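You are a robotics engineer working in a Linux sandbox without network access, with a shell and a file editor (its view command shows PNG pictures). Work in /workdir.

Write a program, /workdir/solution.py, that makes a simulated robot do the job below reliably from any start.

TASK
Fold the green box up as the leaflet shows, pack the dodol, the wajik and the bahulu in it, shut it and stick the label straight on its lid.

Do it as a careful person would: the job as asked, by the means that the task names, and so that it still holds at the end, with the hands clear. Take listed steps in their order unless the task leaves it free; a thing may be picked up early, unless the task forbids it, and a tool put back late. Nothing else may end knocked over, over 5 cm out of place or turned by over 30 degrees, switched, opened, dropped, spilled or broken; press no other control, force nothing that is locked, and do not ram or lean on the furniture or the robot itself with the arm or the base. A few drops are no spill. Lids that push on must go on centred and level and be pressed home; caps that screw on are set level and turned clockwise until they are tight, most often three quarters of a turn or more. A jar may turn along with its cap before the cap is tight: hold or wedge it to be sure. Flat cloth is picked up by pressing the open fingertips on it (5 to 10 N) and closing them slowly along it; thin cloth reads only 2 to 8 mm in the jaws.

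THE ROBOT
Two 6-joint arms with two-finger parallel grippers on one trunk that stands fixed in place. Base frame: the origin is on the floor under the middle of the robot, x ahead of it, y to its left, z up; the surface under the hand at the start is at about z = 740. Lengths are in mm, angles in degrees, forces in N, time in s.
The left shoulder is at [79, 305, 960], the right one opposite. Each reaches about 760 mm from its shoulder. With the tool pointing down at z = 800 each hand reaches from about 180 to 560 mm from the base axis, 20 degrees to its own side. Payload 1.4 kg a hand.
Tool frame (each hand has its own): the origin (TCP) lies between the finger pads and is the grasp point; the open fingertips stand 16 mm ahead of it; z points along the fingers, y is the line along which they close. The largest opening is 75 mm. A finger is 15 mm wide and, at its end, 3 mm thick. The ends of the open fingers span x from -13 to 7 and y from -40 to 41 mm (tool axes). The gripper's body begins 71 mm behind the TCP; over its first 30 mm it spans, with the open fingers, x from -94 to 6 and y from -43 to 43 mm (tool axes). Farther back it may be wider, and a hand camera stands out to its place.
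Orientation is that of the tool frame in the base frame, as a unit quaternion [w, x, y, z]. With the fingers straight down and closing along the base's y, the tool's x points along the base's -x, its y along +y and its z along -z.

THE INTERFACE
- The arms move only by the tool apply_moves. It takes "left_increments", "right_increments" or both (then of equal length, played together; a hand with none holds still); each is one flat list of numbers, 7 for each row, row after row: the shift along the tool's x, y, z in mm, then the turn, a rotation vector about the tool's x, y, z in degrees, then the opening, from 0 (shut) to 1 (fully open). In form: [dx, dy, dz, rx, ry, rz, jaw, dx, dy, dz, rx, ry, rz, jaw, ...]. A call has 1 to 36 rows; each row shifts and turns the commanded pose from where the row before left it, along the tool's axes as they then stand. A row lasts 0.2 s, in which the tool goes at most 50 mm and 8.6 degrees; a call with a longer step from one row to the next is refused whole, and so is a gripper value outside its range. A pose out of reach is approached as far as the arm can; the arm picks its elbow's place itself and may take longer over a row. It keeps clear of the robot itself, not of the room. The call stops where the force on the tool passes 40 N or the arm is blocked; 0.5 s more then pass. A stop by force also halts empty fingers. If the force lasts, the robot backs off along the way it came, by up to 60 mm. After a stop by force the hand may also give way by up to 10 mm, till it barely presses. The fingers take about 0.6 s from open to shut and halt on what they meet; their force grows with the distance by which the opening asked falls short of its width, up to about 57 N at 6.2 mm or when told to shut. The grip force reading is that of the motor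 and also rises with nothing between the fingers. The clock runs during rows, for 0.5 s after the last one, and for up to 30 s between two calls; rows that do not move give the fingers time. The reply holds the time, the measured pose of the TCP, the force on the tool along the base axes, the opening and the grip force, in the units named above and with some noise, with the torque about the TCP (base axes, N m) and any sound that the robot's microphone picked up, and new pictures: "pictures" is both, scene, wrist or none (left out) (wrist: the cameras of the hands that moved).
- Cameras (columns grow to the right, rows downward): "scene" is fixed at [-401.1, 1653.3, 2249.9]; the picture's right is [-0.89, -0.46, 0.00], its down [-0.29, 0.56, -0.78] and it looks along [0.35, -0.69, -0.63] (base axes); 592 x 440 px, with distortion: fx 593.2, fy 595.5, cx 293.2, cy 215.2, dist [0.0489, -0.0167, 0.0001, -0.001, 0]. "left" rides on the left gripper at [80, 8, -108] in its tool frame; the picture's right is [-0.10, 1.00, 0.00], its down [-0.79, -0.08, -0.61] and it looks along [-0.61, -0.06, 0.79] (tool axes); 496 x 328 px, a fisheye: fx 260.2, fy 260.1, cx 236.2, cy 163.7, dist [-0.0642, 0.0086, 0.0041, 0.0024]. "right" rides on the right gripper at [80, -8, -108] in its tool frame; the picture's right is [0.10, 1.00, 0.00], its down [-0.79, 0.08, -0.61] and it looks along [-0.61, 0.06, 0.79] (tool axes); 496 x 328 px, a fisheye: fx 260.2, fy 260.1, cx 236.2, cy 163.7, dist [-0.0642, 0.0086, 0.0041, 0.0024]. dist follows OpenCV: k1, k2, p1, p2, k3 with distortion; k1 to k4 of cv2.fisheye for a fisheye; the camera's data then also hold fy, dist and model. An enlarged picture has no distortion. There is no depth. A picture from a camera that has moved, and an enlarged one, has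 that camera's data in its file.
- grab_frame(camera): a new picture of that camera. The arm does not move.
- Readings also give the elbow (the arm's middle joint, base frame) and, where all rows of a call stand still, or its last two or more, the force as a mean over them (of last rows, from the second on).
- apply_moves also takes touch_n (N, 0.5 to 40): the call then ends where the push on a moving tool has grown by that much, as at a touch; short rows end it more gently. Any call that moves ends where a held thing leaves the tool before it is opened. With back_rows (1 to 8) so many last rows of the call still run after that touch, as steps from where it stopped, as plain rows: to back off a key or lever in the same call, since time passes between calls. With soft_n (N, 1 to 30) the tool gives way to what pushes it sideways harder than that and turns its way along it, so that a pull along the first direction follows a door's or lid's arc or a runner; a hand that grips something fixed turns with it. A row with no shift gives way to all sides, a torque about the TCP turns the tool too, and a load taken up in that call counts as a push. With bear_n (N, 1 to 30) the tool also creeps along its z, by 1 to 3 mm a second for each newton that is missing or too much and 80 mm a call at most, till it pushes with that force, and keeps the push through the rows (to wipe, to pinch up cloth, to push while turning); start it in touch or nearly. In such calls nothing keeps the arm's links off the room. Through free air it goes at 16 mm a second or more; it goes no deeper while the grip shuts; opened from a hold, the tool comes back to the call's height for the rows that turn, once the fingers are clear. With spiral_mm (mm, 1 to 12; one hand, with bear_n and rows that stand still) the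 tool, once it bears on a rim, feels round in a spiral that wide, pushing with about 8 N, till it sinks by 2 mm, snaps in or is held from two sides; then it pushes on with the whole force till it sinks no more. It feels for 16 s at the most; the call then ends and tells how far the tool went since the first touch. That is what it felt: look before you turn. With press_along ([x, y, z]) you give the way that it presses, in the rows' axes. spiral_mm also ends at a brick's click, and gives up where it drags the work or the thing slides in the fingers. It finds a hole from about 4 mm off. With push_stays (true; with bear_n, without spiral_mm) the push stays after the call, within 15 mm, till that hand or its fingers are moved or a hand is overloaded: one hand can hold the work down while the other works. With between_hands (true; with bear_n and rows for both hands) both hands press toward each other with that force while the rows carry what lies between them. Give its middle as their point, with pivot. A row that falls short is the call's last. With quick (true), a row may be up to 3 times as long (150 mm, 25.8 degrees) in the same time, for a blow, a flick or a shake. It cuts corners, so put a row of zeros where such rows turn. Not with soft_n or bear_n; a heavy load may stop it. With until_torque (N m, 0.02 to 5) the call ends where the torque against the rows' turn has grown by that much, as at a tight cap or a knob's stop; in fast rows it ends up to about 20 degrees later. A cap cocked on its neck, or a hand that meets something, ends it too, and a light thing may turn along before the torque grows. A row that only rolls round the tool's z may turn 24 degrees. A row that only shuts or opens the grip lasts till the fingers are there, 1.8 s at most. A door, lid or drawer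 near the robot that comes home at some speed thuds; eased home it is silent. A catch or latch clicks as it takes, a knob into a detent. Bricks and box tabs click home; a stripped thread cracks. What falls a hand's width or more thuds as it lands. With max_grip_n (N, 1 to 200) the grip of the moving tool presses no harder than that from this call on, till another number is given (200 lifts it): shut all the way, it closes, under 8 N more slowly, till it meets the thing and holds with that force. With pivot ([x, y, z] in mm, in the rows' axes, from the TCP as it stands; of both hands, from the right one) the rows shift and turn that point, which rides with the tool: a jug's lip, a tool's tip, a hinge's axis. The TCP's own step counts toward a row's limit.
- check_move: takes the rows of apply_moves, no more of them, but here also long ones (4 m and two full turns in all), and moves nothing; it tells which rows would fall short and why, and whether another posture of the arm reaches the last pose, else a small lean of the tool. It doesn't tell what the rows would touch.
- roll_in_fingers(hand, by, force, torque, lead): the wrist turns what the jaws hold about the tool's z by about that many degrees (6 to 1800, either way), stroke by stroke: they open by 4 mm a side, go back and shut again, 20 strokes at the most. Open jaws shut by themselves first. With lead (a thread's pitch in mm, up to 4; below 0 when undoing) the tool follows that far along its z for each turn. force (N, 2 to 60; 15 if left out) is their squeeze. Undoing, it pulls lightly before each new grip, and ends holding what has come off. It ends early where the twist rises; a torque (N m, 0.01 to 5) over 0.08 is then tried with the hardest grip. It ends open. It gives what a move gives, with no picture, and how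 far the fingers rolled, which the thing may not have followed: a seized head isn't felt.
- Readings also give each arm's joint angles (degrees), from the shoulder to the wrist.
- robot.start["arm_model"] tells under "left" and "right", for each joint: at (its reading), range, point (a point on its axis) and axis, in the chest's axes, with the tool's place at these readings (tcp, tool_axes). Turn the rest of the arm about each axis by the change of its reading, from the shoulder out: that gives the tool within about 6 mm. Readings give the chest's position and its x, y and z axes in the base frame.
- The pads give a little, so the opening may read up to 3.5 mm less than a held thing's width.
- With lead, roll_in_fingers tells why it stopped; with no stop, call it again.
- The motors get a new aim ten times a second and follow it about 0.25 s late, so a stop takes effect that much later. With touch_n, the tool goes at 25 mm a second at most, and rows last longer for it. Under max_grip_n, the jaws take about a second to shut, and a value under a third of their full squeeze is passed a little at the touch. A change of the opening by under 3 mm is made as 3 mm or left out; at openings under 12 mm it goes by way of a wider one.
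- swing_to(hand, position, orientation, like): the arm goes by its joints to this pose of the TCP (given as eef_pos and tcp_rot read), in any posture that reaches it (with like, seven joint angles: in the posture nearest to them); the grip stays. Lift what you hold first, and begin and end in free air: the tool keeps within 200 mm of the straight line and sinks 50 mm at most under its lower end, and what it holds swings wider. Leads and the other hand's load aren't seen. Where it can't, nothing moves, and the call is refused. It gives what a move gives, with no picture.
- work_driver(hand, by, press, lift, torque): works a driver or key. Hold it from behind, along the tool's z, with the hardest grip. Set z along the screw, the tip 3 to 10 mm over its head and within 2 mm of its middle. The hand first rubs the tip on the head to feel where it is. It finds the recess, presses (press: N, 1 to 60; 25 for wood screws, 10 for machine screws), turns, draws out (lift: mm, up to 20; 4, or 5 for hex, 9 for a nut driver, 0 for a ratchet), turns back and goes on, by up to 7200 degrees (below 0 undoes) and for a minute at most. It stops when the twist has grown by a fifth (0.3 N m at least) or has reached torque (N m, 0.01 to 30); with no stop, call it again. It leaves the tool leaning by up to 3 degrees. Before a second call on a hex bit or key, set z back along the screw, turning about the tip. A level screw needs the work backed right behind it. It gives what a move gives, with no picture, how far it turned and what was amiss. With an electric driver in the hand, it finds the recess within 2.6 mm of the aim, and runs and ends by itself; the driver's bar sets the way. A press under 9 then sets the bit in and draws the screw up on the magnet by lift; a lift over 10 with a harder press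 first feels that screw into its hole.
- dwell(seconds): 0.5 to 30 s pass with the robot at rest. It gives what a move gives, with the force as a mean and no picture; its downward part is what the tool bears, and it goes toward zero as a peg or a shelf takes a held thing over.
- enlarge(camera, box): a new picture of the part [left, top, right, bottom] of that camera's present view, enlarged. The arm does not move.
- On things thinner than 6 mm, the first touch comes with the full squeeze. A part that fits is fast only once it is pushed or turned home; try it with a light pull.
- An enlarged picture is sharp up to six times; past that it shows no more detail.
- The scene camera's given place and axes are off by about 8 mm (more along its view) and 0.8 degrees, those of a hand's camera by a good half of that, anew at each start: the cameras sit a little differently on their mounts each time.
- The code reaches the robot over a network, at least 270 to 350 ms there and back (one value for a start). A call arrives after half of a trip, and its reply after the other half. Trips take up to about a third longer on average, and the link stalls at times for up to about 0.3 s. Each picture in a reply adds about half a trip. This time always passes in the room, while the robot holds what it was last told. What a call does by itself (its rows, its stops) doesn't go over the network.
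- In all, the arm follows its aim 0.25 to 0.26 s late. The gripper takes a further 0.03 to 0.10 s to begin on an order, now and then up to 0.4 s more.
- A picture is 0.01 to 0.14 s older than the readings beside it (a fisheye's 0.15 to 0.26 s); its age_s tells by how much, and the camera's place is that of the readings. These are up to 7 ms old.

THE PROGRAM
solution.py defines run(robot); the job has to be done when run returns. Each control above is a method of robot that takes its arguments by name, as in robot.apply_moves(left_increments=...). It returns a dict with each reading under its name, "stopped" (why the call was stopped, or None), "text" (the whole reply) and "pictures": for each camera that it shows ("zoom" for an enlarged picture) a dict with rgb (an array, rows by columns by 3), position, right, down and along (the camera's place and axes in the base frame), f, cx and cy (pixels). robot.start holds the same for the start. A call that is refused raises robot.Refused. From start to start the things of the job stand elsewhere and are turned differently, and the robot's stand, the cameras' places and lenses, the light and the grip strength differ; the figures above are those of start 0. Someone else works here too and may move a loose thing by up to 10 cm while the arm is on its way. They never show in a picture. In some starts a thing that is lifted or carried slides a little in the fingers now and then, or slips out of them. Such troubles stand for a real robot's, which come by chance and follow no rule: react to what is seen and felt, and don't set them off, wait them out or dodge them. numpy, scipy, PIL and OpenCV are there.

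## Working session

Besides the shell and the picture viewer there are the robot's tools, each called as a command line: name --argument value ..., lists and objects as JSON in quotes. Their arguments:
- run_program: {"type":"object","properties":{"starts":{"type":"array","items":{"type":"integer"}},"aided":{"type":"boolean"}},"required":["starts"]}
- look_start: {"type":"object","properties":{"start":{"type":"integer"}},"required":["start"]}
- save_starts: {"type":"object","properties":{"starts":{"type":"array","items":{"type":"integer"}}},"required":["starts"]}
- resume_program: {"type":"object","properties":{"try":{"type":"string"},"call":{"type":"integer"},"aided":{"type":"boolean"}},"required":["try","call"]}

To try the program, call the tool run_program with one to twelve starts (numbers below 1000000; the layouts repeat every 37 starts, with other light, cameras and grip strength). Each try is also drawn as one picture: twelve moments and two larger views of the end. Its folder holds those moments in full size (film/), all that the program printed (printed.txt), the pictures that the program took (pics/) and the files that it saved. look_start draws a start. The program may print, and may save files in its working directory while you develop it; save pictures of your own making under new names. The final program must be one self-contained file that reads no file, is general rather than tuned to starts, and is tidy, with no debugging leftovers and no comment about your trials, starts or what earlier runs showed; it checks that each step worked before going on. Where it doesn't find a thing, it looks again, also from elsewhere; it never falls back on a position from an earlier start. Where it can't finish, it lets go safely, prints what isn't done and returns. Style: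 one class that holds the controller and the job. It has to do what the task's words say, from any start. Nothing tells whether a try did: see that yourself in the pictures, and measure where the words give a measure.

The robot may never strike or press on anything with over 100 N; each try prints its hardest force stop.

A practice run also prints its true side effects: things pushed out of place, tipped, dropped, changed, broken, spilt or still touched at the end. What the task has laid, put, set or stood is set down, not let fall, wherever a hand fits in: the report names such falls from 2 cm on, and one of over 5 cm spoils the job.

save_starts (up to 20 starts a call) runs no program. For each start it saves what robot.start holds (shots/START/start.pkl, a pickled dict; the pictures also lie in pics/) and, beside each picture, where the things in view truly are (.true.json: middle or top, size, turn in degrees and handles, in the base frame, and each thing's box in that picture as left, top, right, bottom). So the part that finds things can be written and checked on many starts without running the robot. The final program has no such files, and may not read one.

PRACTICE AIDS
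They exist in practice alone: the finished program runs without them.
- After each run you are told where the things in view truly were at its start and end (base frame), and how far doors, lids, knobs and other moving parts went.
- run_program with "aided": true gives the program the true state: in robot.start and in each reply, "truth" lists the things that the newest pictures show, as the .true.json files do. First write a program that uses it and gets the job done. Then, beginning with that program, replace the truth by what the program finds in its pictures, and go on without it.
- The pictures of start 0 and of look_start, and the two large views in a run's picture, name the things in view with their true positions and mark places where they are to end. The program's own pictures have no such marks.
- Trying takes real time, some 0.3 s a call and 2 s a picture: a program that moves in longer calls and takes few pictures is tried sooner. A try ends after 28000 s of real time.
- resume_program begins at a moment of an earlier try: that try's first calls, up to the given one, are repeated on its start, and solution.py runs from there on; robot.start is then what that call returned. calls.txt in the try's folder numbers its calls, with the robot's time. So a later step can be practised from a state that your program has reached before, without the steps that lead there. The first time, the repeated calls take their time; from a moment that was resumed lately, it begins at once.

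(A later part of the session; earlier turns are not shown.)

View /workdir/start0/pics/000_scene.png

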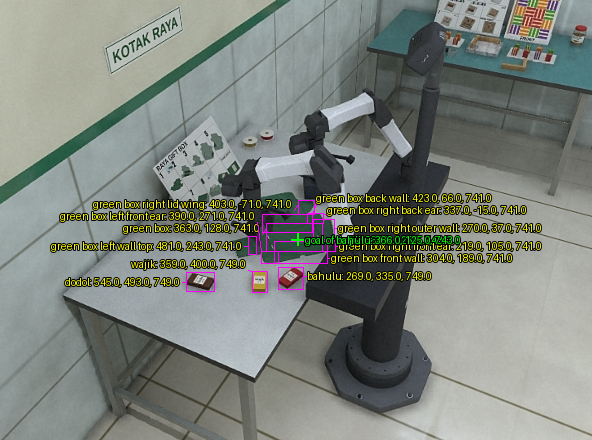

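```bash
cd /workdir; cat e10.py e11.py lib1.py; cat shots/9/pics/*scene.true.json | head -c 5000
```

```text
def lever(b,h,B,p,d,L,x,top=50,f=8,press=15):
    d=unit([*d,0]); Z=np.array([0,0,1.]); s=np.sign(np.cross([0,0,-1.],x)@d)
    lv=lambda a,w,z=3:tool(B,(*p,z),d*sn(a)-Z*cs(a),x=x,off=(0,-s*w/2,16))
    b.do(**{h:[dict(G=lv(-2,75,50),jaw=1),dict(G=lv(-2,75,12),step=15),dict(G=lv(-2,75),F=(0,0,-press),at=(0,-s*25,16),n=3)]},pictures='wrist'); b.state('down',h)
    b.do(**{h:[dict(G=lv(-2,L),jaw=0,n=6)]},max_grip_n=f); b.state('shut',h)
    for a in (6,15,30,top):
        b.do(**{h:[dict(G=lv(a,L),at=(0,-s*L/2,16),n=2)]},pictures='wrist' if a in(15,top) else None); b.state('lv%d'%a,h)
    b.do(**{h:[dict(G=lv(top,75),jaw=1,n=3),lv(25,75),dict(F=(0,0,0),at=(0,0,16)),lv(10,75,60)]},max_grip_n=200); b.state('rel',h)
def run(robot):
    b=Bot2(robot,CAL9); B=b.box()
    try:
        def sp(x,z,th): return tool(B,(-x,0,z),(sn(th),0,-cs(th)),x=(0,-1,0),off=(0,37.5,16))
        def arc(ph,r,th): return sp(98.3+r*cs(ph)+1.5*sn(ph),1.5+r*sn(ph)-1.5*cs(ph),th)
        b.do(left=T(DOWN,(340,380,950)),right=tool(B,(120,80,150),(0,0,-1),x=(0,-1,0)))
        lever(b,'right',B,(88,80),(1,0),59,(0,-1,0))
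        b.do(right=tool(B,(120,40,150),(0,0,-1),x=(0,-1,0))); B=b.box()
        lever(b,'left',B,(-164,0),(-1,0),68,(0,-1,0)); B=b.box()
        a0=ang(b,'left inner wall')
        if a0<8: return
        hold=lambda z:tool(B,(80,0,z),(-sn(35),0,-cs(35)),x=(0,-1,0))
        b.do(right=[dict(G=hold(80),jaw=0),dict(G=hold(12),step=15),dict(G=hold(3),F=(0,0,-15),n=3)],left=[sp(250,60,50),sp(245,15,50),dict(G=sp(240,2,50),n=3),dict(G=sp(200,3,50),step=7)],pictures='wrist'); b.state('under','left')
        cur=3
        th=lambda a:np.clip(70-a,0,50)
        r=lambda a:max(100-a*.8,50)
        for ph,hold_s,back in ((95,0,20),(95,0,20),(95,20,25),(150,0,55),(170,0,65),(190,0,70),(190,10,70)):
            b.do(left=[arc(a,r(a),th(a)) for a in np.linspace(cur,ph,int((ph-cur)/7)+1)],pictures='wrist' if ph>=170 else None); b.state('lift%d'%ph,'left')
            if hold_s: b.note(robot.dwell(seconds=hold_s)); b.state('held','left')
            cur=back
            b.do(left=[arc(a,r(a),th(a)) for a in np.linspace(ph,cur,int((ph-cur)/7)+1)]); b.state('back%d'%cur,'left')
        b.note(robot.dwell(seconds=10)); b.state('dwell','left')
    except RuntimeError: pass
    finally: b.save()
def lever(b,h,B,p,d,L,x,top=50,f=8,press=15):
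    d=unit([*d,0]); Z=np.array([0,0,1.]); s=np.sign(np.cross([0,0,-1.],x)@d)
    lv=lambda a,w,z=3:tool(B,(*p,z),d*sn(a)-Z*cs(a),x=x,off=(0,-s*w/2,16))
    b.do(**{h:[dict(G=lv(-2,75,50),jaw=1),dict(G=lv(-2,75,12),step=15),dict(G=lv(-2,75),F=(0,0,-press),at=(0,-s*25,16),n=3)]},pictures='wrist'); b.state('down',h)
    b.do(**{h:[dict(G=lv(-2,L),jaw=0,n=6)]},max_grip_n=f); b.state('shut',h)
    for a in (6,15,30,top):
        b.do(**{h:[dict(G=lv(a,L),at=(0,-s*L/2,16),n=2)]},pictures='wrist' if a in(15,top) else None); b.state('lv%d'%a,h)
    b.do(**{h:[dict(G=lv(top,75),jaw=1,n=3),lv(25,75),dict(F=(0,0,0),at=(0,0,16)),lv(10,75,60)]},max_grip_n=200); b.state('rel',h)
def run(robot):
    b=Bot2(robot,CAL9); B=b.box()
    L=pickle.load(open('/workdir/runs/017_start9/log.pkl','rb')); e=min(L,key=lambda e:abs(e['t']-robot.start['t'])); b.cmd=e['cmd']; print(e['t'],robot.start['t'])
    try:
        b.do(right=T(DOWN,(330,-260,950)))
        b.do(left=tool(B,(-45,-40,150),(0,0,-1),x=(-1,0,0)))
        lever(b,'left',B,(-45,-50),(0,-1),66,(-1,0,0),top=45); B=b.box()
        a0=ang(b,'front wall')
        if a0<8: return
        hold=lambda z:tool(B,(80,40,z),(-sn(40),0,-cs(40)),x=(0,-1,0))
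        def tp(y,z,x=-65): return tool(B,(x,y,z),(sn(12),0,-cs(12)),x=(-1,0,0))
        e=lambda a,dy=0,dz=0,r=63:tp(-54.1-r*cs(a)+dy,1.5+r*sn(a)+dz)
        f=lambda a:e(a,-3*sn(a),-3*cs(a),52)
        b.do(left=[dict(G=tp(-124,50),jaw=0),tp(-124,5)],right=[dict(G=hold(120),jaw=0),hold(60),dict(G=hold(12),step=15),dict(G=hold(3),F=(0,0,-15),n=3)]); b.state('hold','left','right')
        b.do(left=[e(a,-1,-12) for a in np.arange(a0,71,6)]); b.state('70','left')
        cur=80
        for ph,hs,back,F in ((135,0,55,0),(150,0,60,3),(180,0,65,6),(180,10,65,6),(180,30,65,6),(180,0,65,18)):
            b.do(left=[f(a) for a in np.linspace(cur,ph,int((ph-cur)/10)+1)]+[dict(F=(0,0,-F),n=2)],pictures='wrist' if ph==180 and not hs else None); b.state('lift%d'%ph,'left')
            if hs: b.note(robot.dwell(seconds=hs)); b.state('held','left')
            cur=back
            b.do(left=[dict(F=(0,0,0))]+[f(a) for a in np.linspace(ph,cur,int((ph-cur)/12)+1)]); b.state('back%d'%cur,'left')
        b.note(robot.dwell(seconds=15)); b.state('dwell','left')
    except RuntimeError: pass
    finally: b.save()
FRIC=np.array([.22,.9,.62,.63,.48,.5]); KP=np.array([80,80,80,10,10,10.])
def ap(M,P): return np.asarray(P,float)@M[:3,:3].T+M[:3,3]
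def ex(x): return T(Rot.from_rotvec(np.radians(x[:3])).as_matrix(),x[3:6])
def unit(v): v=np.array(v,float); return v/np.linalg.norm(v)
class Cal:
    def __init__(s,K,p): s.K=K; s.p=np.array(p,float)
    def grav(s,q):
        M,Jc,P=s.K.fk(q,True); A=Jc[3:].T
        com=[(P[1]+P[2])/2,(P[2]+P[3])/2,P[4],ap(M,[-40,0,-110])]; ms=[1.2,1.0,.4,1.0]
        return np.array([sum(m*np.cross(c-P[i],[0,0,-9.81])@A[i] for c,m,lv in zip(com,ms,[1,2,3,5]) if lv>=i)/1000 for i in range(6)])
    def base(s): S=T(p=s.K.pt[0]); return S@ex(s.p[6:12])@inv(S)
    def fk(s,q): return s.base()@s.K.fk(q+s.p[:6]+s.p[18:24]*s.grav(q))
    def ik(s,G,q):
        for k in range(2):
            d=s.p[:6]+s.p[18:24]*s.grav(q); K=s.K; rng=K.rng; K.rng=rng+d[:,None]
            qq,e=K.ik(inv(s.base())@G,q+d); K.rng=rng; q=qq-d
        return q,e
class Bot2(Bot):
    def __init__(s,robot,cal):
        super().__init__(robot)
        s.cal={h:Cal(s.kin[h],cal[h]) for h in H}
        s.qg={h:s.qr(h) for h in H}; s.sg={h:np.zeros(6) for h in H}; s.F={h:np.zeros(3) for h in H}
        s.goal={h:s.cal[h].fk(s.qg[h]) for h in H}; s.pt={h:np.array([0,0,16.]) for h in H}
    def qr(s,h): return s.kin[h].ik(s.at(h),s.q(h))[0]
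    def true(s,h): return s.cal[h].fk(s.qr(h))
    def command(s,h,q,F):
        M,Jc,P=s.kin[h].fk(q,True); tip=M[:3,:3]@s.pt[h]
        tau=Jc.T@np.r_[F/1000,np.cross(tip,F)/1000]
        return s.kin[h].fk(np.clip(q+FRIC*s.sg[h]+np.degrees(tau/KP),s.kin[h].rng[:,0]+.3,s.kin[h].rng[:,1]-.3))
    def plan(s,h,ways,step,turn):
        out=[]
        for w in ways:
            if isinstance(w,np.ndarray): w=dict(G=w)
            s.pt[h]=np.array(w.get('at',s.pt[h]),float); G=w.get('G',s.goal[h]); F=np.array(w.get('F',s.F[h]),float); jaw=w.get('jaw',s.jaw[h]); C=s.goal[h]
            a,b=ap(C,[0,0,16]),ap(G,[0,0,16]); v=rv(C[:3,:3].T@G[:3,:3])
            n=max(w.get('n',1),int(np.ceil(max(np.linalg.norm(b-a)/w.get('step',step),np.linalg.norm(v)/turn)-1e-6)))
            for k in range(1,n+1):
                N=T(C[:3,:3]@Rot.from_rotvec(np.radians(v)*k/n).as_matrix(),a+(b-a)*k/n)@T(p=(0,0,-16))
                q,e=s.cal[h].ik(N,s.qg[h])
                if e>2: print('UNREACH',h,N[:3,3],q,round(e))
                s.sg[h]=np.clip(s.sg[h]+(q-s.qg[h])/.25,-1,1); s.qg[h]=q
                out.append((s.command(h,q,s.F[h]+(F-s.F[h])*k/n),jaw))
            s.goal[h]=G; s.F[h]=F; s.jaw[h]=jaw
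        return out
    def send(s,R,**kw):
        n=max(len(v) for v in R.values()); rows={h:[] for h in R}
        for h in R: R[h]=R[h]+[R[h][-1]]*(n-len(R[h]))
        for i in range(n):
            D={h:inv(s.cmd[h])@R[h][i][0] for h in R}
            m=int(np.ceil(max(max(np.linalg.norm(d[:3,3])/49,np.linalg.norm(rv(d[:3,:3]))/8.5) for d in D.values())+1e-9))
            for h in R:
                C=np.eye(4)
                for k in range(1,m+1):
                    N=ex(np.r_[rv(D[h][:3,:3]),D[h][:3,3]]*k/m); d=inv(C)@N; C=N
                    rows[h].append(np.r_[d[:3,3],rv(d[:3,:3]),R[h][i][1]])
                s.cmd[h]=R[h][i][0]
        n=len(rows[h]); pics=kw.pop('pictures',None)
        for i in range(0,n,36):
            k=dict(kw)
            if pics and i+36>=n: k['pictures']=pics
            r=s.note(s.robot.apply_moves(**{h+'_increments':[float(x) for x in np.ravel(rows[h][i:i+36])] for h in R},**k))
            for k,v in r.items():
                if 'out of reach' in k: print('  SHORT',k[:5],v); raise RuntimeError('short')
            if r['stopped']: print('  STOP',r['stopped'][:200]); raise RuntimeError('stop')
        return r
    def do(s,step=25,turn=7,**kw):
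        g={h:kw.pop(h) for h in H if h in kw}
        return s.send({h:s.plan(h,v if isinstance(v,list) else [v],step,turn) for h,v in g.items()},**kw)
    def settle(s,*hs,n=1):
        for k in range(n):
            R={}
            for h in hs:
                e=s.qg[h]-s.qr(h); s.sg[h]=np.where(abs(e)>.15,np.where(np.sign(e)==np.sign(s.sg[h]),s.sg[h]+e/FRIC,np.sign(e)),s.sg[h])
                R[h]=[(s.command(h,s.qg[h],s.F[h]),s.jaw[h])]
            s.send(R)
    def box(s): t=s.truth['green box']; return T(rot('z',t['yaw']),t['centre'][:2]+[740])
    def state(s,tag,*hs,B=None):
        B=s.box() if B is None else B; o=f"[{len(s.log)-1}] {tag} t={s.r['t']}"
        for h in hs:
            M=s.true(h); o+=f" | {h[0]} tip{ap(inv(B)@M,[0,0,16])} err{B[:3,:3].T@(ap(M,[0,0,16])-ap(s.goal[h],[0,0,16]))} F{B[:3,:3].T@s.r[h+'_wrist_force']} w{s.r[h+'_grip_width']}"
        tr=s.log[-1].get('truth',[]); 
        print(o,*[f"B{int(t['centre'][0])},{int(t['centre'][1])},{int(t['centre'][2])},{int(t['yaw'])},{t['tilt']}" for t in tr if t['name']=='green box'],*[''.join(w[0] for w in t['name'].split()[2:])+'=%.1f'%t['now'] for t in sorted(tr,key=lambda t:t['name']) if 'now' in t and abs(t['now'])>.3],*[v for k,v in s.r.items() if 'sound' in k or 'heard' in k])
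def tool(B,tip,z,x=None,y=None,off=(0,0,16)):
    z=unit(z)
    if x is not None: x=unit(np.array(x)-z*(z@x)); y=np.cross(z,x)
    else: y=unit(np.array(y)-z*(z@y)); x=np.cross(y,z)
    return B@T(np.c_[x,y,z],tip)@T(p=-np.array(off,float))
CAL9={'left':[-0.79,1.47,0.91,-4.51,-2.88,-2.53,-0.34,-1.05,0.79,-27.05,-0.49,1.07,0.02,1.3,-0.84,3.15,2.54,6.54,0,0,-0.52,1.14,0.93,1.95],
'right':[0.21,1.76,2.65,2.25,-0.36,-0.38,0.61,-1.68,0.21,13.89,-6.21,-1.6,-0.01,-0.3,-0.55,1.78,0.97,-8.62,0,0.01,-0.6,1.05,0.94,-2.17]}
def sn(a): return np.sin(np.radians(a))
def cs(a): return np.cos(np.radians(a))
def ang(b,n): return b.truth['green box '+n]['now']
{"time_s": 0.0, "things": [{"name": "green box", "centre": [311.0, 24.0, 741.0], "size": [196.0, 108.0, 3.0], "yaw": -86.0, "tilt": 0, "foot_top_z": [740.0, 743.0], "box": [219, 196, 297, 269]}, {"name": "dodol", "centre": [483.0, 202.0, 749.0], "size": [46.0, 85.0, 18.0], "yaw": -97.0, "tilt": 0, "foot_top_z": [740.0, 758.0], "box": [290, 154, 329, 175]}, {"name": "green box inside", "top": [315.0, 25.0, 743.0], "size": [152.0, 81.0], "yaw": -86.0}, {"name": "wajik", "centre": [446.0, 346.0, 749.0], "size": [46.0, 85.0, 18.0], "yaw": 127.0, "tilt": 0, "foot_top_z": [740.0, 758.0], "box": [265, 130, 296, 149]}, {"name": "bahulu", "centre": [280.0, 440.0, 749.0], "size": [46.0, 85.0, 18.0], "yaw": -47.0, "tilt": 0, "foot_top_z": [740.0, 758.0], "box": [192, 114, 225, 140]}, {"name": "label", "centre": [361.0, -349.0, 815.0], "size": [60.0, 80.0, 0.0], "yaw": -69.0, "tilt": 0, "foot_top_z": [815.0, 816.0], "box": [311, 329, 380, 389]}, {"name": "green box right front ear", "centre": [234.0, -99.0, 741.0], "handles": [[239.0, -117.0, 741.0]], "moves": "turns", "axis": [-1.0, -0.06, 0.0], "pivot": [231.0, -76.0, 741.0], "now": -0.0, "shut_open":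 [90.0, 0.0], "box": [212, 269, 248, 295]}, {"name": "green box right outer wall", "centre": [319.0, -105.0, 741.0], "moves": "turns", "axis": [-1.0, -0.06, 0.0], "pivot": [317.0, -74.0, 741.0], "now": -0.0, "shut_open": [90.0, 0.0], "box": [243, 256, 309, 295]}, {"name": "green box front wall", "centre": [226.0, 19.0, 741.0], "moves": "turns", "axis": [-0.06, 1.0, 0.0], "pivot": [257.0, 21.0, 741.0], "now": 0.0, "shut_open": [90.0, 0.0], "box": [191, 207, 243, 278]}, {"name": "green box right wall top", "centre": [321.0, -140.0, 741.0], "moves": "turns", "axis": [-1.0, -0.06, 0.0], "pivot": [321.0, -137.0, 741.0], "now": 0.0, "shut_open": [90.0, 0.0], "box": [254, 279, 309, 296]}, {"name": "green box left inner wall", "centre": [299.0, 223.0, 741.0], "handles": [[297.0, 246.0, 741.0]], "moves": "turns", "axis": [1.0, 0.06, 0.0], "pivot": [301.0, 192.0, 741.0], "now": 0.0, "shut_open": [90.0, 0.0], "box": [209, 167, 237, 187]}, {"name": "green box right inner wall", "centre": [323.0, -174.0, 741.0], "handles": [[325.0, -198.0, 741.0]], "moves": "turns", "axis": [-1.0, -0.06, 0.0], "pivot": [321.0, -143.0, 741.0], "now": 0.0, "shut_open": [90.0, 0.0], "box": [255, 282, 319, 323]}, {"name": "green box right back ear", "centre": [402.0, -89.0, 741.0], "handles": [[399.0, -107.0, 741.0]], "moves": "turns", "axis": [-1.0, -0.06, 0.0], "pivot": [403.0, -65.0, 741.0], "now": 0.0, "shut_open": [90.0, 0.0], "box": [298, 247, 329, 272]}, {"name": "green box left wall top", "centre": [301.0, 189.0, 741.0], "moves": "turns", "axis": [1.0, 0.06, 0.0], "pivot": [301.0, 185.0, 741.0], "now": 0.0, "shut_open": [90.0, 0.0], "box": [213, 182, 237, 188]}, {"name": "green box back wall", "centre": [396.0, 30.0, 741.0], "moves": "turns", "axis": [0.06, -1.0, 0.0], "pivot": [365.0, 28.0, 741.0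], "now": -0.0, "shut_open": [90.0, 0.0], "box": [267, 190, 326, 255]}, {"name": "green box left outer wall", "centre": [303.0, 154.0, 741.0], "moves": "turns", "axis": [1.0, 0.06, 0.0], "pivot": [305.0, 123.0, 741.0], "now": -0.0, "shut_open": [90.0, 0.0], "box": [212, 180, 267, 206]}]}
```

```bash
cd /workdir; for r in 017 018 019; do echo == $r; cut -c1-210 runs/${r}_start9/out.txt | head -42; done; ls runs/019_start9 runs/019_start9/pics
```

```text
== 017
[2] down t=5.0 | r tip[129.1  74.   -1.6] err[ 3.6 -6.  -3.3] F[ 0.5 -0.2 17. ] w74.9 B311,24,742,-86,0
[3] shut t=7.2 | r tip[117.7  75.4  -0.9] err[ 2.7 -6.7 -2.9] F[ 1.5 -0.8 17. ] w56.2 B311,23,742,-87,0
[4] lv6 t=8.6 | r tip[118.5  76.2   3.1] err[ 3.6 -5.9 -3. ] F[ 0.9 -1.2 13.3] w53.4 B311,23,742,-87,0 rbe=9.4
[5] lv15 t=10.7 | r tip[113.4  77.4   5.6] err[ 0.4 -3.7 -5. ] F[-1.7  1.2 11.5] w35.8 B312,22,742,-87,0 rbe=3.1
[6] lv30 t=12.3 | r tip[103.4  77.4   3.1] err[ -4.1  -2.1 -14.7] F[ 0.2 -3.2  9.2] w9.4 B312,18,742,-86,0 rbe=3.1
UNREACH right [397.9 -72.  773.2] [ 42.6  77.   36.4  88.  117.6  45.4] 8
UNREACH right [397.7 -68.4 774.6] [ 44.2  95.    2.1  88.  121.4  49.6] 53
UNREACH right [397.4 -64.9 775.9] [ 45.7  95.3   2.1  88.  124.7  54.1] 89
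[7] lv50 t=14.0 | r tip[90.3 88.1  1.6] err[-30.8  53.3 -24. ] F[  6.1 -10.5  24.8] w0.0 B347,38,742,-82,0 rbe=0.6
UNREACH right [397.5 -66.6 777.9] [ 45.5  95.1   2.1  88.  124.8  53.9] 89
UNREACH right [397.7 -68.3 780. ] [ 45.4  94.9   2.1  88.  124.9  53.8] 89
UNREACH right [397.8 -70.  782. ] [ 45.2  94.7   2.1  88.  125.   53.7] 88
UNREACH right [398.  -73.7 780.1] [ 43.8  81.5  27.   88.  121.9  49.4] 120
UNREACH right [398.3 -77.5 778. ] [ 42.3  75.8  38.1  88.  118.3  45.3] 8
[8] rel t=17.6 | r tip[147.2  53.1  65.4] err[ 0.9 -0.8 -1.1] F[-1.5  2.1  0.5] w75.0 B333,46,742,-85,0 rbe=2.6
[10] down t=23.0 | l tip[-203.6   -3.5    0.9] err[-2.1 -3.5 -0.8] F[-3.1 -1.4 18. ] w74.9 B333,46,742,-85,0 rbe=2.6
[11] shut t=25.2 | l tip[-198.6   -3.1    0.5] err[-1.6 -3.  -1.3] F[-3.1 -1.4 17.7] w64.5 B333,47,742,-85,0 rbe=2.6
[12] lv6 t=26.6 | l tip[-198.    -2.7    5.5] err[-1.2 -2.6 -1. ] F[-3.1 -1.3 16.8] w64.3 B333,47,742,-85,0 liw=6.8 lwt=2.1 rbe=2.6
[13] lv15 t=28.3 | l tip[-196.5   -2.2   11. ] err[-0.7 -2.1 -0.8] F[-2.1 -1.5 17. ] w63.0 B333,47,742,-85,0 liw=13.1 lwt=5.7 rbe=2.6
[14] lv30 t=30.5 | l tip[-191.3   -2.3   17.9] err[ 1.2 -2.2 -2.1] F[-1.5 -1.  15.5] w62.2 B333,47,742,-85,0 liw=26.1 lwt=8.3 rbe=2.6
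[15] lv50 t=32.5 | l tip[-182.5   -2.8   23.8] err[ 2.3 -2.7 -5.3] F[-1.4 -1.6 15. ] w60.5 B333,47,742,-85,0 liw=51.1 lwt=4.6 rbe=2.6
[16] rel t=35.7 | l tip[-199.6   -3.1   65.6] err[ 0.2 -4.  -0.9] F[1.9 2.  0.5] w75.0 B332,47,742,-85,0 liw=22.6 rbe=2.7
[17] under t=40.8 | l tip[-176.    -2.6   30.6] err[-0.1 -2.6 -1.2] F[-1.3  0.8  0.7] w75.0 B332,47,741,-85,0 liw=22.7 lwt=0.5 rbe=2.7
[18] lift95 t=46.0 | l tip[-72.2  -2.6  53.7] err[-14.3  -2.6   2.3] F[-2.5 -0.3  3.3] w75.0 B332,47,741,-85,0 liw=13.0 low=82.2 lwt=-1.7 rbe=2.7
[19] back20 t=50.3 | l tip[-155.1   -0.5   54.4] err[-1.4 -0.5 -3.1] F[ 0.5 -0.5  0.9] w75.0 B332,47,741,-85,0 liw=21.2 low=39.2 lwt=0.6 rbe=2.7
[20] lift95 t=54.7 | l tip[-69.9  -0.7  54.2] err[-12.   -0.7   2.7] F[-2.4  0.1  3.5] w75.0 B332,47,741,-85,0 liw=11.7 low=84.2 lwt=-2.3 rbe=2.7
[21] back20 t=59.0 | l tip[-152.4   -1.2   55.4] err[ 1.2 -1.2 -2.1] F[ 0.9 -1.7  0.7] w75.0 B332,47,741,-85,0 liw=21.3 low=42.2 lwt=0.7 rbe=2.7
[22] lift95 t=63.4 | l tip[-69.9   0.3  53.9] err[-12.    0.3   2.4] F[-2.4 -1.8  1.7] w75.0 B332,47,741,-85,0 liw=12.2 low=84.3 lwt=-2.2 rbe=2.7
[23] held t=84.2 | l tip[-68.8   0.1  54. ] err[-10.9   0.1   2.5] F[-2.3  0.1  3.1] w75.0 B332,47,741,-85,0 liw=11.7 low=85.2 lwt=-2.4 rbe=2.7
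[24] back25 t=87.3 | l tip[-145.3   -6.    56.4] err[-0.3 -6.  -4.1] F[ 0.3 -1.3  1.2] w75.0 B332,47,741,-85,0 liw=21.5 low=47.6 lwt=0.5 rbe=2.7
[25] lift150 t=93.1 | l tip[-28.3  -1.   29.8] err[-10.  -1.   2.] F[-3.  -2.4  4.6] w75.0 B332,47,741,-85,0 liw=-2.0 low=139.1 lwt=0.6 rbe=2.7
[26] back55 t=97.2 | l tip[-95.2  -3.4  58.7] err[ 0.3 -3.4  2.5] F[0.9 0.6 1.6] w75.0 B332,47,741,-85,0 liw=2.4 low=79.5 lwt=1.1 rbe=2.7
[27] lift170 t=102.0 | l tip[-23.9  -3.4  30.4] err[-12.1  -3.4  18.8] F[-3.7 -1.2 12.9] w75.0 B332,47,741,-85,0 liw=1.3 low=141.3 lwt=0.4 rbe=2.7
[28] back65 t=106.2 | l tip[-80.3  -0.7  57. ] err[ 3.1 -0.7  7.5] F[0.8 0.9 3.9] w75.0 B332,47,741,-85,0 liw=1.8 low=91.6 lwt=0.8 rbe=2.7
[29] lift190 t=110.7 | l tip[-31.2  -4.5  23.7] err[-19.9  -4.5  29.4] F[-2.3  1.3 16.1] w75.0 B332,47,741,-85,0 liw=3.4 low=141.4 lwt=1.5 rbe=2.7
[30] back70 t=115.5 | l tip[-77.8   1.2  54.5] err[1.5 1.2 6.5] F[1.1 1.  3.2] w75.0 B332,47,741,-85,0 liw=3.3 low=95.2 lwt=1.4 rbe=2.7
[31] lift190 t=120.0 | l tip[-27.8  -1.6  26.1] err[-16.5  -1.6  31.8] F[-3.2  1.  19.3] w75.0 B332,47,741,-85,0 liw=3.2 low=141.7 lwt=1.2 rbe=2.7
[32] held t=131.2 | l tip[-30.   -2.1  24.2] err[-18.7  -2.1  29.9] F[-3.1  1.  17. ] w75.0 B332,47,741,-85,0 liw=3.2 low=141.5 lwt=1.2 rbe=2.7
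[33] back70 t=135.7 | l tip[-80.6   0.1  51.9] err[-1.2  0.1  3.9] F[1.6 1.5 1.5] w75.0 B332,47,741,-85,0 liw=3.2 low=96.7 lwt=1.2 rbe=2.7
[34] dwell t=146.6 | l tip[-81.   -0.1  51.9] err[-1.7 -0.1  3.9] F[1.1 0.5 1.3] w75.0 B332,47,741,-85,0 liw=3.2 low=96.5 lwt=1.2 rbe=2.7
== 018
  SHORT left  row 9 (row 9: the arm would meet the robot's body; short by 8.0 mm and 1.0 degrees)
== 019
19.3 19.3
[3] down t=28.2 | l tip[-48.8 -93.1   0.4] err[-3.8 -5.6 -1.3] F[ 0.3 -2.1 20. ] w74.9 B333,46,742,-85,0
[4] shut t=30.4 | l tip[-49.3 -87.2   0.8] err[-3.5 -6.3 -1.1] F[-0.8 -2.8 18.6] w64.0 B331,45,742,-85,0
[5] lv6 t=31.7 | l tip[-48.4 -86.5   5.7] err[-2.6 -5.8 -0.7] F[-1.2 -3.4 17.8] w63.7 B331,45,741,-85,0 fw=9.0
[6] lv15 t=33.0 | l tip[-47.2 -84.5  10.4] err[-1.3 -4.7 -1.1] F[-1.8 -4.1 15.6] w63.4 B331,45,741,-85,0 fw=18.2
[7] lv30 t=35.2 | l tip[-42.7 -76.2  12.2] err[ 4.2  1.2 -7.3] F[-1.7  0.  12.1] w43.7 B332,44,742,-85,0 fw=6.2 row=0.5
UNREACH left [267.3  85.4 777.6] [ 36.5  64.   68.9  88.   65.5 -57.1] 14
[8] lv45 t=36.8 | l tip[-41.  -61.    5.3] err[  6.7   9.1 -21.1] F[-1.6 -2.3 12.3] w14.2 B330,43,742,-85,0 fw=6.3
UNREACH left [266.2  85.3 778.7] [ 36.6  63.6  69.3  88.   65.5 -57. ] 13
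UNREACH left [265.2  85.2 779.8] [ 36.7  63.3  69.8  88.   65.4 -56.9] 13
UNREACH left [264.1  85.1 780.8] [ 36.7  63.   70.2  88.   65.3 -56.8] 12
[9] rel t=39.9 | l tip[-49.9 -86.   65.1] err[-1.1 -1.4 -1.4] F[1.3 1.5 0. ] w74.9 B331,42,742,-85,0 fw=6.4
runs/019_start9:
calls.txt
film
film.png
log.pkl
out.txt
pics
printed.txt
solution.py

runs/019_start9/pics:
017_left.json
017_left.png
021_left.json
021_left.png
023_left.json
023_left.png
```

```bash
cd /workdir/src; python3 - <<'EOF'
s=open('10_arm.py').read()
i=s.index('    def room(self')
s=s[:i]+'''    def solids(self, place=None, angles=None, but=()):
        """The panels of the box as slabs (pose, low corner, high corner)."""
        place = self.box if place is None else place
        return [(place @ fold, np.r_[panel.outline.min(0), 0], np.r_[panel.outline.max(0), 2 * HALF_CARD])
                for (name, panel), fold in zip(self.panels.items(), self.folded(angles).values()) if name not in but]

    def room(self, h, q, jaw, other=None, solids=()):
        """For rows of joint angles: what is left to spare of the gaps to the robot and to what stands about."""
        centres, radii = self.balls(h, q, jaw)
        gaps = [(box_distance(centres, *PLATE) - radii).min(-1) - 24]
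        if other is not None:
            others, other_radii = self.balls(OTHER[h], *other)
            some = np.r_[0:len(radii) - 33:3, len(radii) - 33:len(radii)]
            apart = norm(centres[..., some, None, :] - others[..., None, some, :]) - radii[some, None] - other_radii[some]
            gaps.append(apart.min((-1, -2)) - 26)
        centres, radii = self.true_balls(h, q, jaw)
        gaps.append((centres[..., 2] - radii)[..., 2 * len(self.finger):].min(-1) - TABLE - 6)
        for place, low, high in [*self.obstacles.values(), *solids]:
            gaps.append((box_distance(carry(inv(place), centres), low, high) - radii).min(-1) - 6)
        return np.min(gaps, 0)

    def stance(self, h):
        return self.arms[h].q, self.arms[h].jaw

    def between(self, a, start, end, step=38):
        """Rows of joint angles that lead evenly from one posture to another."""
        poses = self.chain(a, np.linspace(start, end, 9))[0]
        steps = six(inv(poses[:-1]) @ poses[1:])
        count = int(8 * max(norm(steps[:, 3:]).max() / step, norm(steps[:, :3]).max() / 8)) + 1
        return np.linspace(start, end, count + 1)[1:]

    def route(self, h, goal, jaw):
        """Rows of joint angles that take a hand to a pose through free air, or None."""
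        a, other = self.arms[h], self.stance(OTHER[h])
        solids = [*self.solids(), (shift(0, 0, TABLE), np.array([-2e3, -2e3, -99]), np.array([2e3, 2e3, 0]))]
        end = self.motor_angles(h, goal)[0]

        def room(q):
            return np.minimum(self.room(h, q, jaw, other, solids), self.room(h, q, a.jaw, other, solids))

        first, last = room(np.array([a.q, end]))
        lifts = [(0, 0), (0, 50), (50, 0), (50, 50), (50, 120), (120, 50), (120, 120), (200, 200)]
        tries = [[shift(0, 0, up) @ p for p, up in zip((a.goal, goal), ups) if up] for ups in lifts]
        tries += [[a.goal @ shift(0, 0, -back), goal @ shift(0, 0, -back)] for back in (40, 90)]
        for _ in range(60):
            via = shift(self.random.normal(0, 70, 3) + (0, 40 * SIDE[h], 110))
            tries.append([shift(0, 0, 40) @ a.goal, via @ a.goal, via @ goal, shift(0, 0, 40) @ goal][self.random.integers(2):])
        for vias in tries:
            stops, spare = self.motor_angles(h, np.array([*vias, goal]))
            if spare[:-1].min(initial=9) < 0:
                continue
            path = np.vstack([self.between(a, p, q, 19) for p, q in zip([a.q, *stops], stops)])
            need = np.minimum(first + np.arange(len(path)) * 3, last + np.arange(len(path))[::-1] * 3) - 1
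            if (room(path) >= np.minimum(need, 12)).all():
                return np.vstack([self.between(a, p, q) for p, q in zip([a.q, *stops], stops)])
        return None

    def travel(self, h, goal, jaw=None):
        a = self.arms[h]
        jaw = a.jaw if jaw is None else jaw
        path = self.route(h, goal, jaw)
        if path is None:
            raise Snag(f"the {h} hand has no free way")
        orders = []
        for q in path:
            a.sense, a.q = np.clip(a.sense + (q - a.q) / 0.25, -1, 1), q
            orders.append((q + DEAD_BAND * a.sense, jaw))
        a.goal, a.jaw, a.force = goal, jaw, np.zeros(3)
        self.send({h: orders})

    def park(self, h):
        goal = hand_pose((230, 400 * SIDE[h], 960), -Z, (-1, -0.5 * SIDE[h], 0))
        if norm(self.arms[h].goal[:3, 3] - goal[:3, 3]) > 40:
            self.travel(h, goal)
'''
s=s.replace("        self.sweets = {}\n","        self.sweets = {}\n        self.random = np.random.default_rng(0)\n")
open('10_arm.py','w').write(s)

s=open('20_vision.py').read()
i=s.index('    def remember(self'); j=s.index('    def top_view(self')
s=s[:i]+'''    def look_errors(self, looks):
        """How far the model is off at some looks of one hand, its slopes, and the unknowns that these belong to."""
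        h, size = looks[0].hand, len(ARM_MEAN)
        many = SimpleNamespace(hand=h, **{k: np.array([getattr(look, k) for look in looks])
                                          for k in ("q", "load", "eye", "place")})
        places = np.array(self.box_places)[many.place]

        def error(d):
            return six(inv(planar(*(places + d[size:]).T) @ many.eye) @ self.eye(many, self.arms[h].learnt + d[:size]))

        off = error(np.zeros(size + 3))
        slopes = np.stack([(error(d * 0.01) - off) * 100 for d in np.eye(size + 3)], -1)
        return off, slopes, [np.r_[np.arange(size) + HANDS.index(h) * size, 2 * size + 3 * k + np.arange(3)]
                             for k in many.place]

    def remember(self, view, fit):
        """Keeps what a fit tells about the camera's pose over the box, and learns from it."""
        soften = np.linalg.inv(np.eye(6) + fit.normal * LOOK_NOISE ** 2)
        look = SimpleNamespace(hand=view.hand, q=view.q, load=view.load, eye=fit.eye, place=len(self.box_places) - 1,
                               normal=soften @ fit.normal, pull=soften @ fit.pull)
        if self.looks and not self.touched:
            off, slope, index = (v[0] for v in self.look_errors([look]))
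            noise = np.linalg.inv(look.normal + 1e-4 * np.eye(6))
            off = off - noise @ look.pull
            self.touched = off @ np.linalg.solve(slope @ self.doubt[np.ix_(index, index)] @ slope.T + noise, off) > 60
        if self.touched:
            place = self.eye(view) @ inv(fit.eye)
            self.box_places.append(np.r_[place[:2, 3], heading(place)])
            look.place, self.touched = look.place + 1, False
        self.looks.append(look)
        self.adjust()

    def adjust(self, rounds=2):
        """Finds the arms' errors and the box's places that agree best with all the looks."""
        size = len(ARM_MEAN)
        for _ in range(rounds):
            normal = np.diag(np.r_[np.zeros(2 * size), np.full(3 * len(self.box_places), 1e-3)])
            pull = np.zeros(len(normal))
            for i, (h, a) in enumerate(self.arms.items()):
                own = np.arange(size) + i * size
                normal[np.ix_(own, own)] += a.weight
                pull[own] -= a.weight @ (a.learnt - a.mean)
                looks = [look for look in self.looks if look.hand == h]
                for look, off, slope, index in zip(looks, *self.look_errors(looks)) if looks else ():
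                    force = look.pull - look.normal @ off
                    look.misfit = force @ np.linalg.solve(look.normal + 1e-3 * np.eye(6), force)
                    trust = 1 / (1 + look.misfit / 40) if len(looks) > 4 else 1
                    normal[np.ix_(index, index)] += trust * slope.T @ look.normal @ slope
                    pull[index] += trust * slope.T @ force
            change = np.linalg.solve(normal, pull)
            for i, a in enumerate(self.arms.values()):
                a.learnt = a.learnt + change[i * size:(i + 1) * size]
            self.box_places = list(self.box_places + change[2 * size:].reshape(-1, 3))
        self.doubt = np.linalg.inv(normal)
        for a in self.arms.values():
            a.goal = self.true_pose(a, a.q, self.torques(a, a.q) - self.torques(a, a.q, a.force, a.contact), a.learnt)

    def look(self, h, free=None, view=None):
        """Looks at the box and updates its place and the angles of the free creases. Tells whether it was seen."""
        view, free = view or self.shoot(h), free or {}
        fits = []
        if self.box_places:
            eye = inv(self.box) @ self.eye(view)
            known = sum(look.hand == h for look in self.looks) > 4
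            fits = [self.fit_box(view, eye, (3, 1, 0.5, 2), free, (6, 4, 3, 2, 2))] if known else []
            if not fits or fits[0].share < 0.7:
                fits.append(self.fit_box(view, eye, (15, 4, 0.7, 3) if known else (20, 5, 4, 20), free,
                                         (20, 16, 12, 8, 5, 3, 2, 2)))
        if not any(fit.share > 0.6 for fit in fits):
            fits += [self.fit_box(view, inv(planar(*place)) @ self.eye(view), (25, 6, 4, 20), free,
                                  (20, 16, 12, 8, 5, 3, 2, 2)) for place in self.spot_blank(view)]
        fit = max(fits, key=lambda fit: fit.hits * fit.share, default=None)
        if fit is None or fit.hits < 60 or fit.share < 0.55:
            return None
        self.angles.update(fit.angles)
        self.remember(view, fit)
        return fit

    def calibrate(self, h, count):
        """Looks at the flat blank from postures that differ widely."""
        a, n = self.arms[h], 3000
        tips = np.c_[self.random.uniform(220, 470, n), self.box[1, 3] + self.random.uniform(-240, 240, n),
                     TABLE + self.random.uniform(95, 190, n)]
        goals = pose(spin(np.c_[self.random.uniform(-42, 42, (n, 2)), np.zeros(n)], 1.0)
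                     @ spin(Z, self.random.uniform(-180, 180, n)) @ spin(Y, 180.0), tips)
        q, spare = self.motor_angles(h, goals)
        goals, q = goals[spare > 8], q[spare > 8]
        local = carry(inv(goals @ a.mount) @ self.box, self.edges.points[::6])
        pixels = project(self.robot.start["pictures"][h], local)
        good = (((pixels > 10) & (pixels < (485, 230))).all(-1) & (local[..., 2] > 0)).mean(-1) > 0.55
        good[good] = self.room(h, q[good], OPEN, self.stance(OTHER[h])) > 25
        goals, q = goals[good], q[good] * (2, 2, 1.5, 1, 1, 0.5)
        chosen = [norm(q - q.mean(0)).argmax()]
        while len(chosen) < min(count, len(q)):
            chosen.append(norm(q[:, None] - q[chosen]).min(1).argmax())
        while chosen:
            nearest = min(chosen, key=lambda k: norm(q[k] - a.q * (2, 2, 1.5, 1, 1, 0.5)))
            chosen.remove(nearest)
            if self.route(h, goals[nearest], OPEN) is not None:
                self.travel(h, goals[nearest], OPEN)
                self.look(h)

'''+s[j:]
open('20_vision.py','w').write(s)
s=open('10_arm.py').read()
s=s.replace("        self.looks = []\n","        self.touched = True\n        self.looks = []\n")
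open('10_arm.py','w').write(s)
EOF
cat ../lib0.py | sed -n 1,200p | grep -n "def note" -A14; python3 - <<'EOF'
import pickle
st=pickle.load(open('/workdir/shots/9/start.pkl','rb'))
print({k:v for k,v in st.items() if k not in('pictures','text','truth')})
print({k:v for k,v in st['pictures']['left'].items() if k!='rgb'})
L=pickle.load(open('/workdir/runs/017_start9/log.pkl','rb')); print(L[5].keys())
EOF
```

```text
48:    def note(s,r):
49-        if 'left_eef_pos' in r: s.r=r
50-        for t in r.get('truth',[]): s.truth[t['name']]=t
51-        s.log.append(dict({k:v for k,v in r.items() if k!='text'},cmd={h:s.cmd[h].copy() for h in H}))
52-        return r
53-    def q(s,h): return np.array(s.r[h+'_joint angles'])[J]
54-    def at(s,h): return pose(s.r,h)
55-    def rows(s,h,goals,step=30,turn=8):
56-        C=s.cmd[h]; out=[];poses=[]
57-        for G in goals:
58-            d=G[:3,3]-C[:3,3]; w=rv(C[:3,:3].T@G[:3,:3])
59-            n=max(1,int(np.ceil(max(np.linalg.norm(d)/step,np.linalg.norm(w)/turn)-1e-6)))
60-            C0=C
61-            for k in range(1,n+1):
62-                N=T(C0[:3,:3]@Rot.from_rotvec(np.radians(w)*k/n).as_matrix(),C0[:3,3]+d*k/n)
{'stopped': None, 't': 0.0, 'left_eef_pos': [286.1, 263.9, 986.7], 'left_tcp_rot': [-0.011, 0.0, 1.0, -0.003], 'left_wrist_force': [-1.1, 0.8, 0.4], 'left_moment': [0.04, 0.01, 0.03], 'left_grip_width': 75.0, 'left_gripper_force': 0.1, 'left_joint angles': [7.3, 1.2, 0.0, 102.2, 77.9, 89.5, 7.3], 'left_elbow': [84.9, 297.1, 1224.1], 'right_eef_pos': [267.9, -47.5, 956.9], 'right_tcp_rot': [0.001, -0.003, 1.0, 0.009], 'right_wrist_force': [-0.1, -0.1, -0.5], 'right_moment': [-0.03, -0.01, 0.01], 'right_grip_width': 75.0, 'right_gripper_force': 0.1, 'right_joint angles': [44.8, 18.0, 0.0, 88.8, 72.3, 89.3, 44.4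], 'right_elbow': [132.0, -228.1, 1210.9], 'chest position': [0.0, 0.0, 960.1], 'chest axes': [[1.0, 0.0, 0.0], [0.0, 1.0, 0.0], [0.0, 0.0, 1.0]], 'arm_model': {'left': {'at': [7.3, 1.17, 0.0, 102.17, 77.9, 89.53, 7.31], 'range': [[-148.0, 173.0], [-88.0, 118.0], [0.0, 0.0], [2.0, 175.0], [-88.0, 88.0], [2.0, 178.0], [-118.0, 118.0]], 'point': [[60.0, 300.0, -40.9], [79.8, 297.4, 0.0], [79.8, 297.4, 0.0], [85.2, 296.7, 263.9], [335.4, 264.7, 265.8], [373.0, 259.9, 191.0], [333.0, 264.7, 156.5]], 'axis': [[0.0, 0.0, -1.0], [0.1271, 0.9919, 0.0], [0.0, 0.0, 0.0], [0.1271, 0.9919, 0.0], [0.1271, 0.9919, 0.0], [0.9917, -0.127, -0.0216], [0.0225, 0.0055, 0.9997]], 'slides': [False, False, False, False, False, False, False], 'tcp': [286.1, 264.0, 26.6], 'tool_axes': [[-0.9997, -0.0002, 0.0225], [-0.0003, 1.0, -0.0055], [-0.0225, -0.0055, -0.9997]]}, 'right': {'at': [44.79, 18.05, 0.0, 88.84, 72.34, 89.29, 44.45], 'range': [[-148.0, 173.0], [-88.0, 118.0], [0.0, 0.0], [2.0, 175.0], [-88.0, 88.0], [2.0, 178.0], [-118.0, 118.0]], 'point': [[60.0, -300.0, -40.9], [74.2, -285.9, 0.0], [74.2, -285.9, 0.0], [132.2, -228.3, 251.0], [311.0, -50.9, 237.2], [339.7, -22.3, 163.8], [311.7, -49.5, 127.9]], 'axis': [[0.0, 0.0, 1.0], [-0.7045, 0.7097, 0.0], [0.0, 0.0, 0.0], [-0.7045, 0.7097, 0.0], [-0.7045, 0.7097, 0.0], [-0.7097, -0.7044, -0.0134], [0.0008, 0.0182, -0.9998]], 'slides': [False, False, False, False, False, False, False], 'tcp': [267.8, -47.4, -3.1], 'tool_axes': [[-1.0, -0.0059, -0.0009], [-0.006, 0.9998, 0.0182], [0.0008, 0.0182, -0.9998]]}}}
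{'position': array([ 208.8,  272.1, 1096.4]), 'right': array([ 0.0981,  0.9951, -0.0067]), 'down': array([ 0.8002, -0.0748,  0.595 ]), 'along': array([ 0.5917, -0.0637, -0.8037]), 'f': 260.2, 'cx': 236.2, 'cy': 163.7, 'fy': 260.1, 'dist': array([-0.0642,  0.0086,  0.0041,  0.0024]), 'model': 'fisheye', 'age_s': 0.183}
dict_keys(['stopped', 't', 'left_eef_pos', 'left_tcp_rot', 'left_wrist_force', 'left_moment', 'left_grip_width', 'left_gripper_force', 'left_joint angles', 'left_elbow', 'right_eef_pos', 'right_tcp_rot', 'right_wrist_force', 'right_moment', 'right_grip_width', 'right_gripper_force', 'right_joint angles', 'right_elbow', "right joints allow a turn about the tool's z of", 'chest position', 'chest axes', 'truth', 'pictures', 'cmd'])
```

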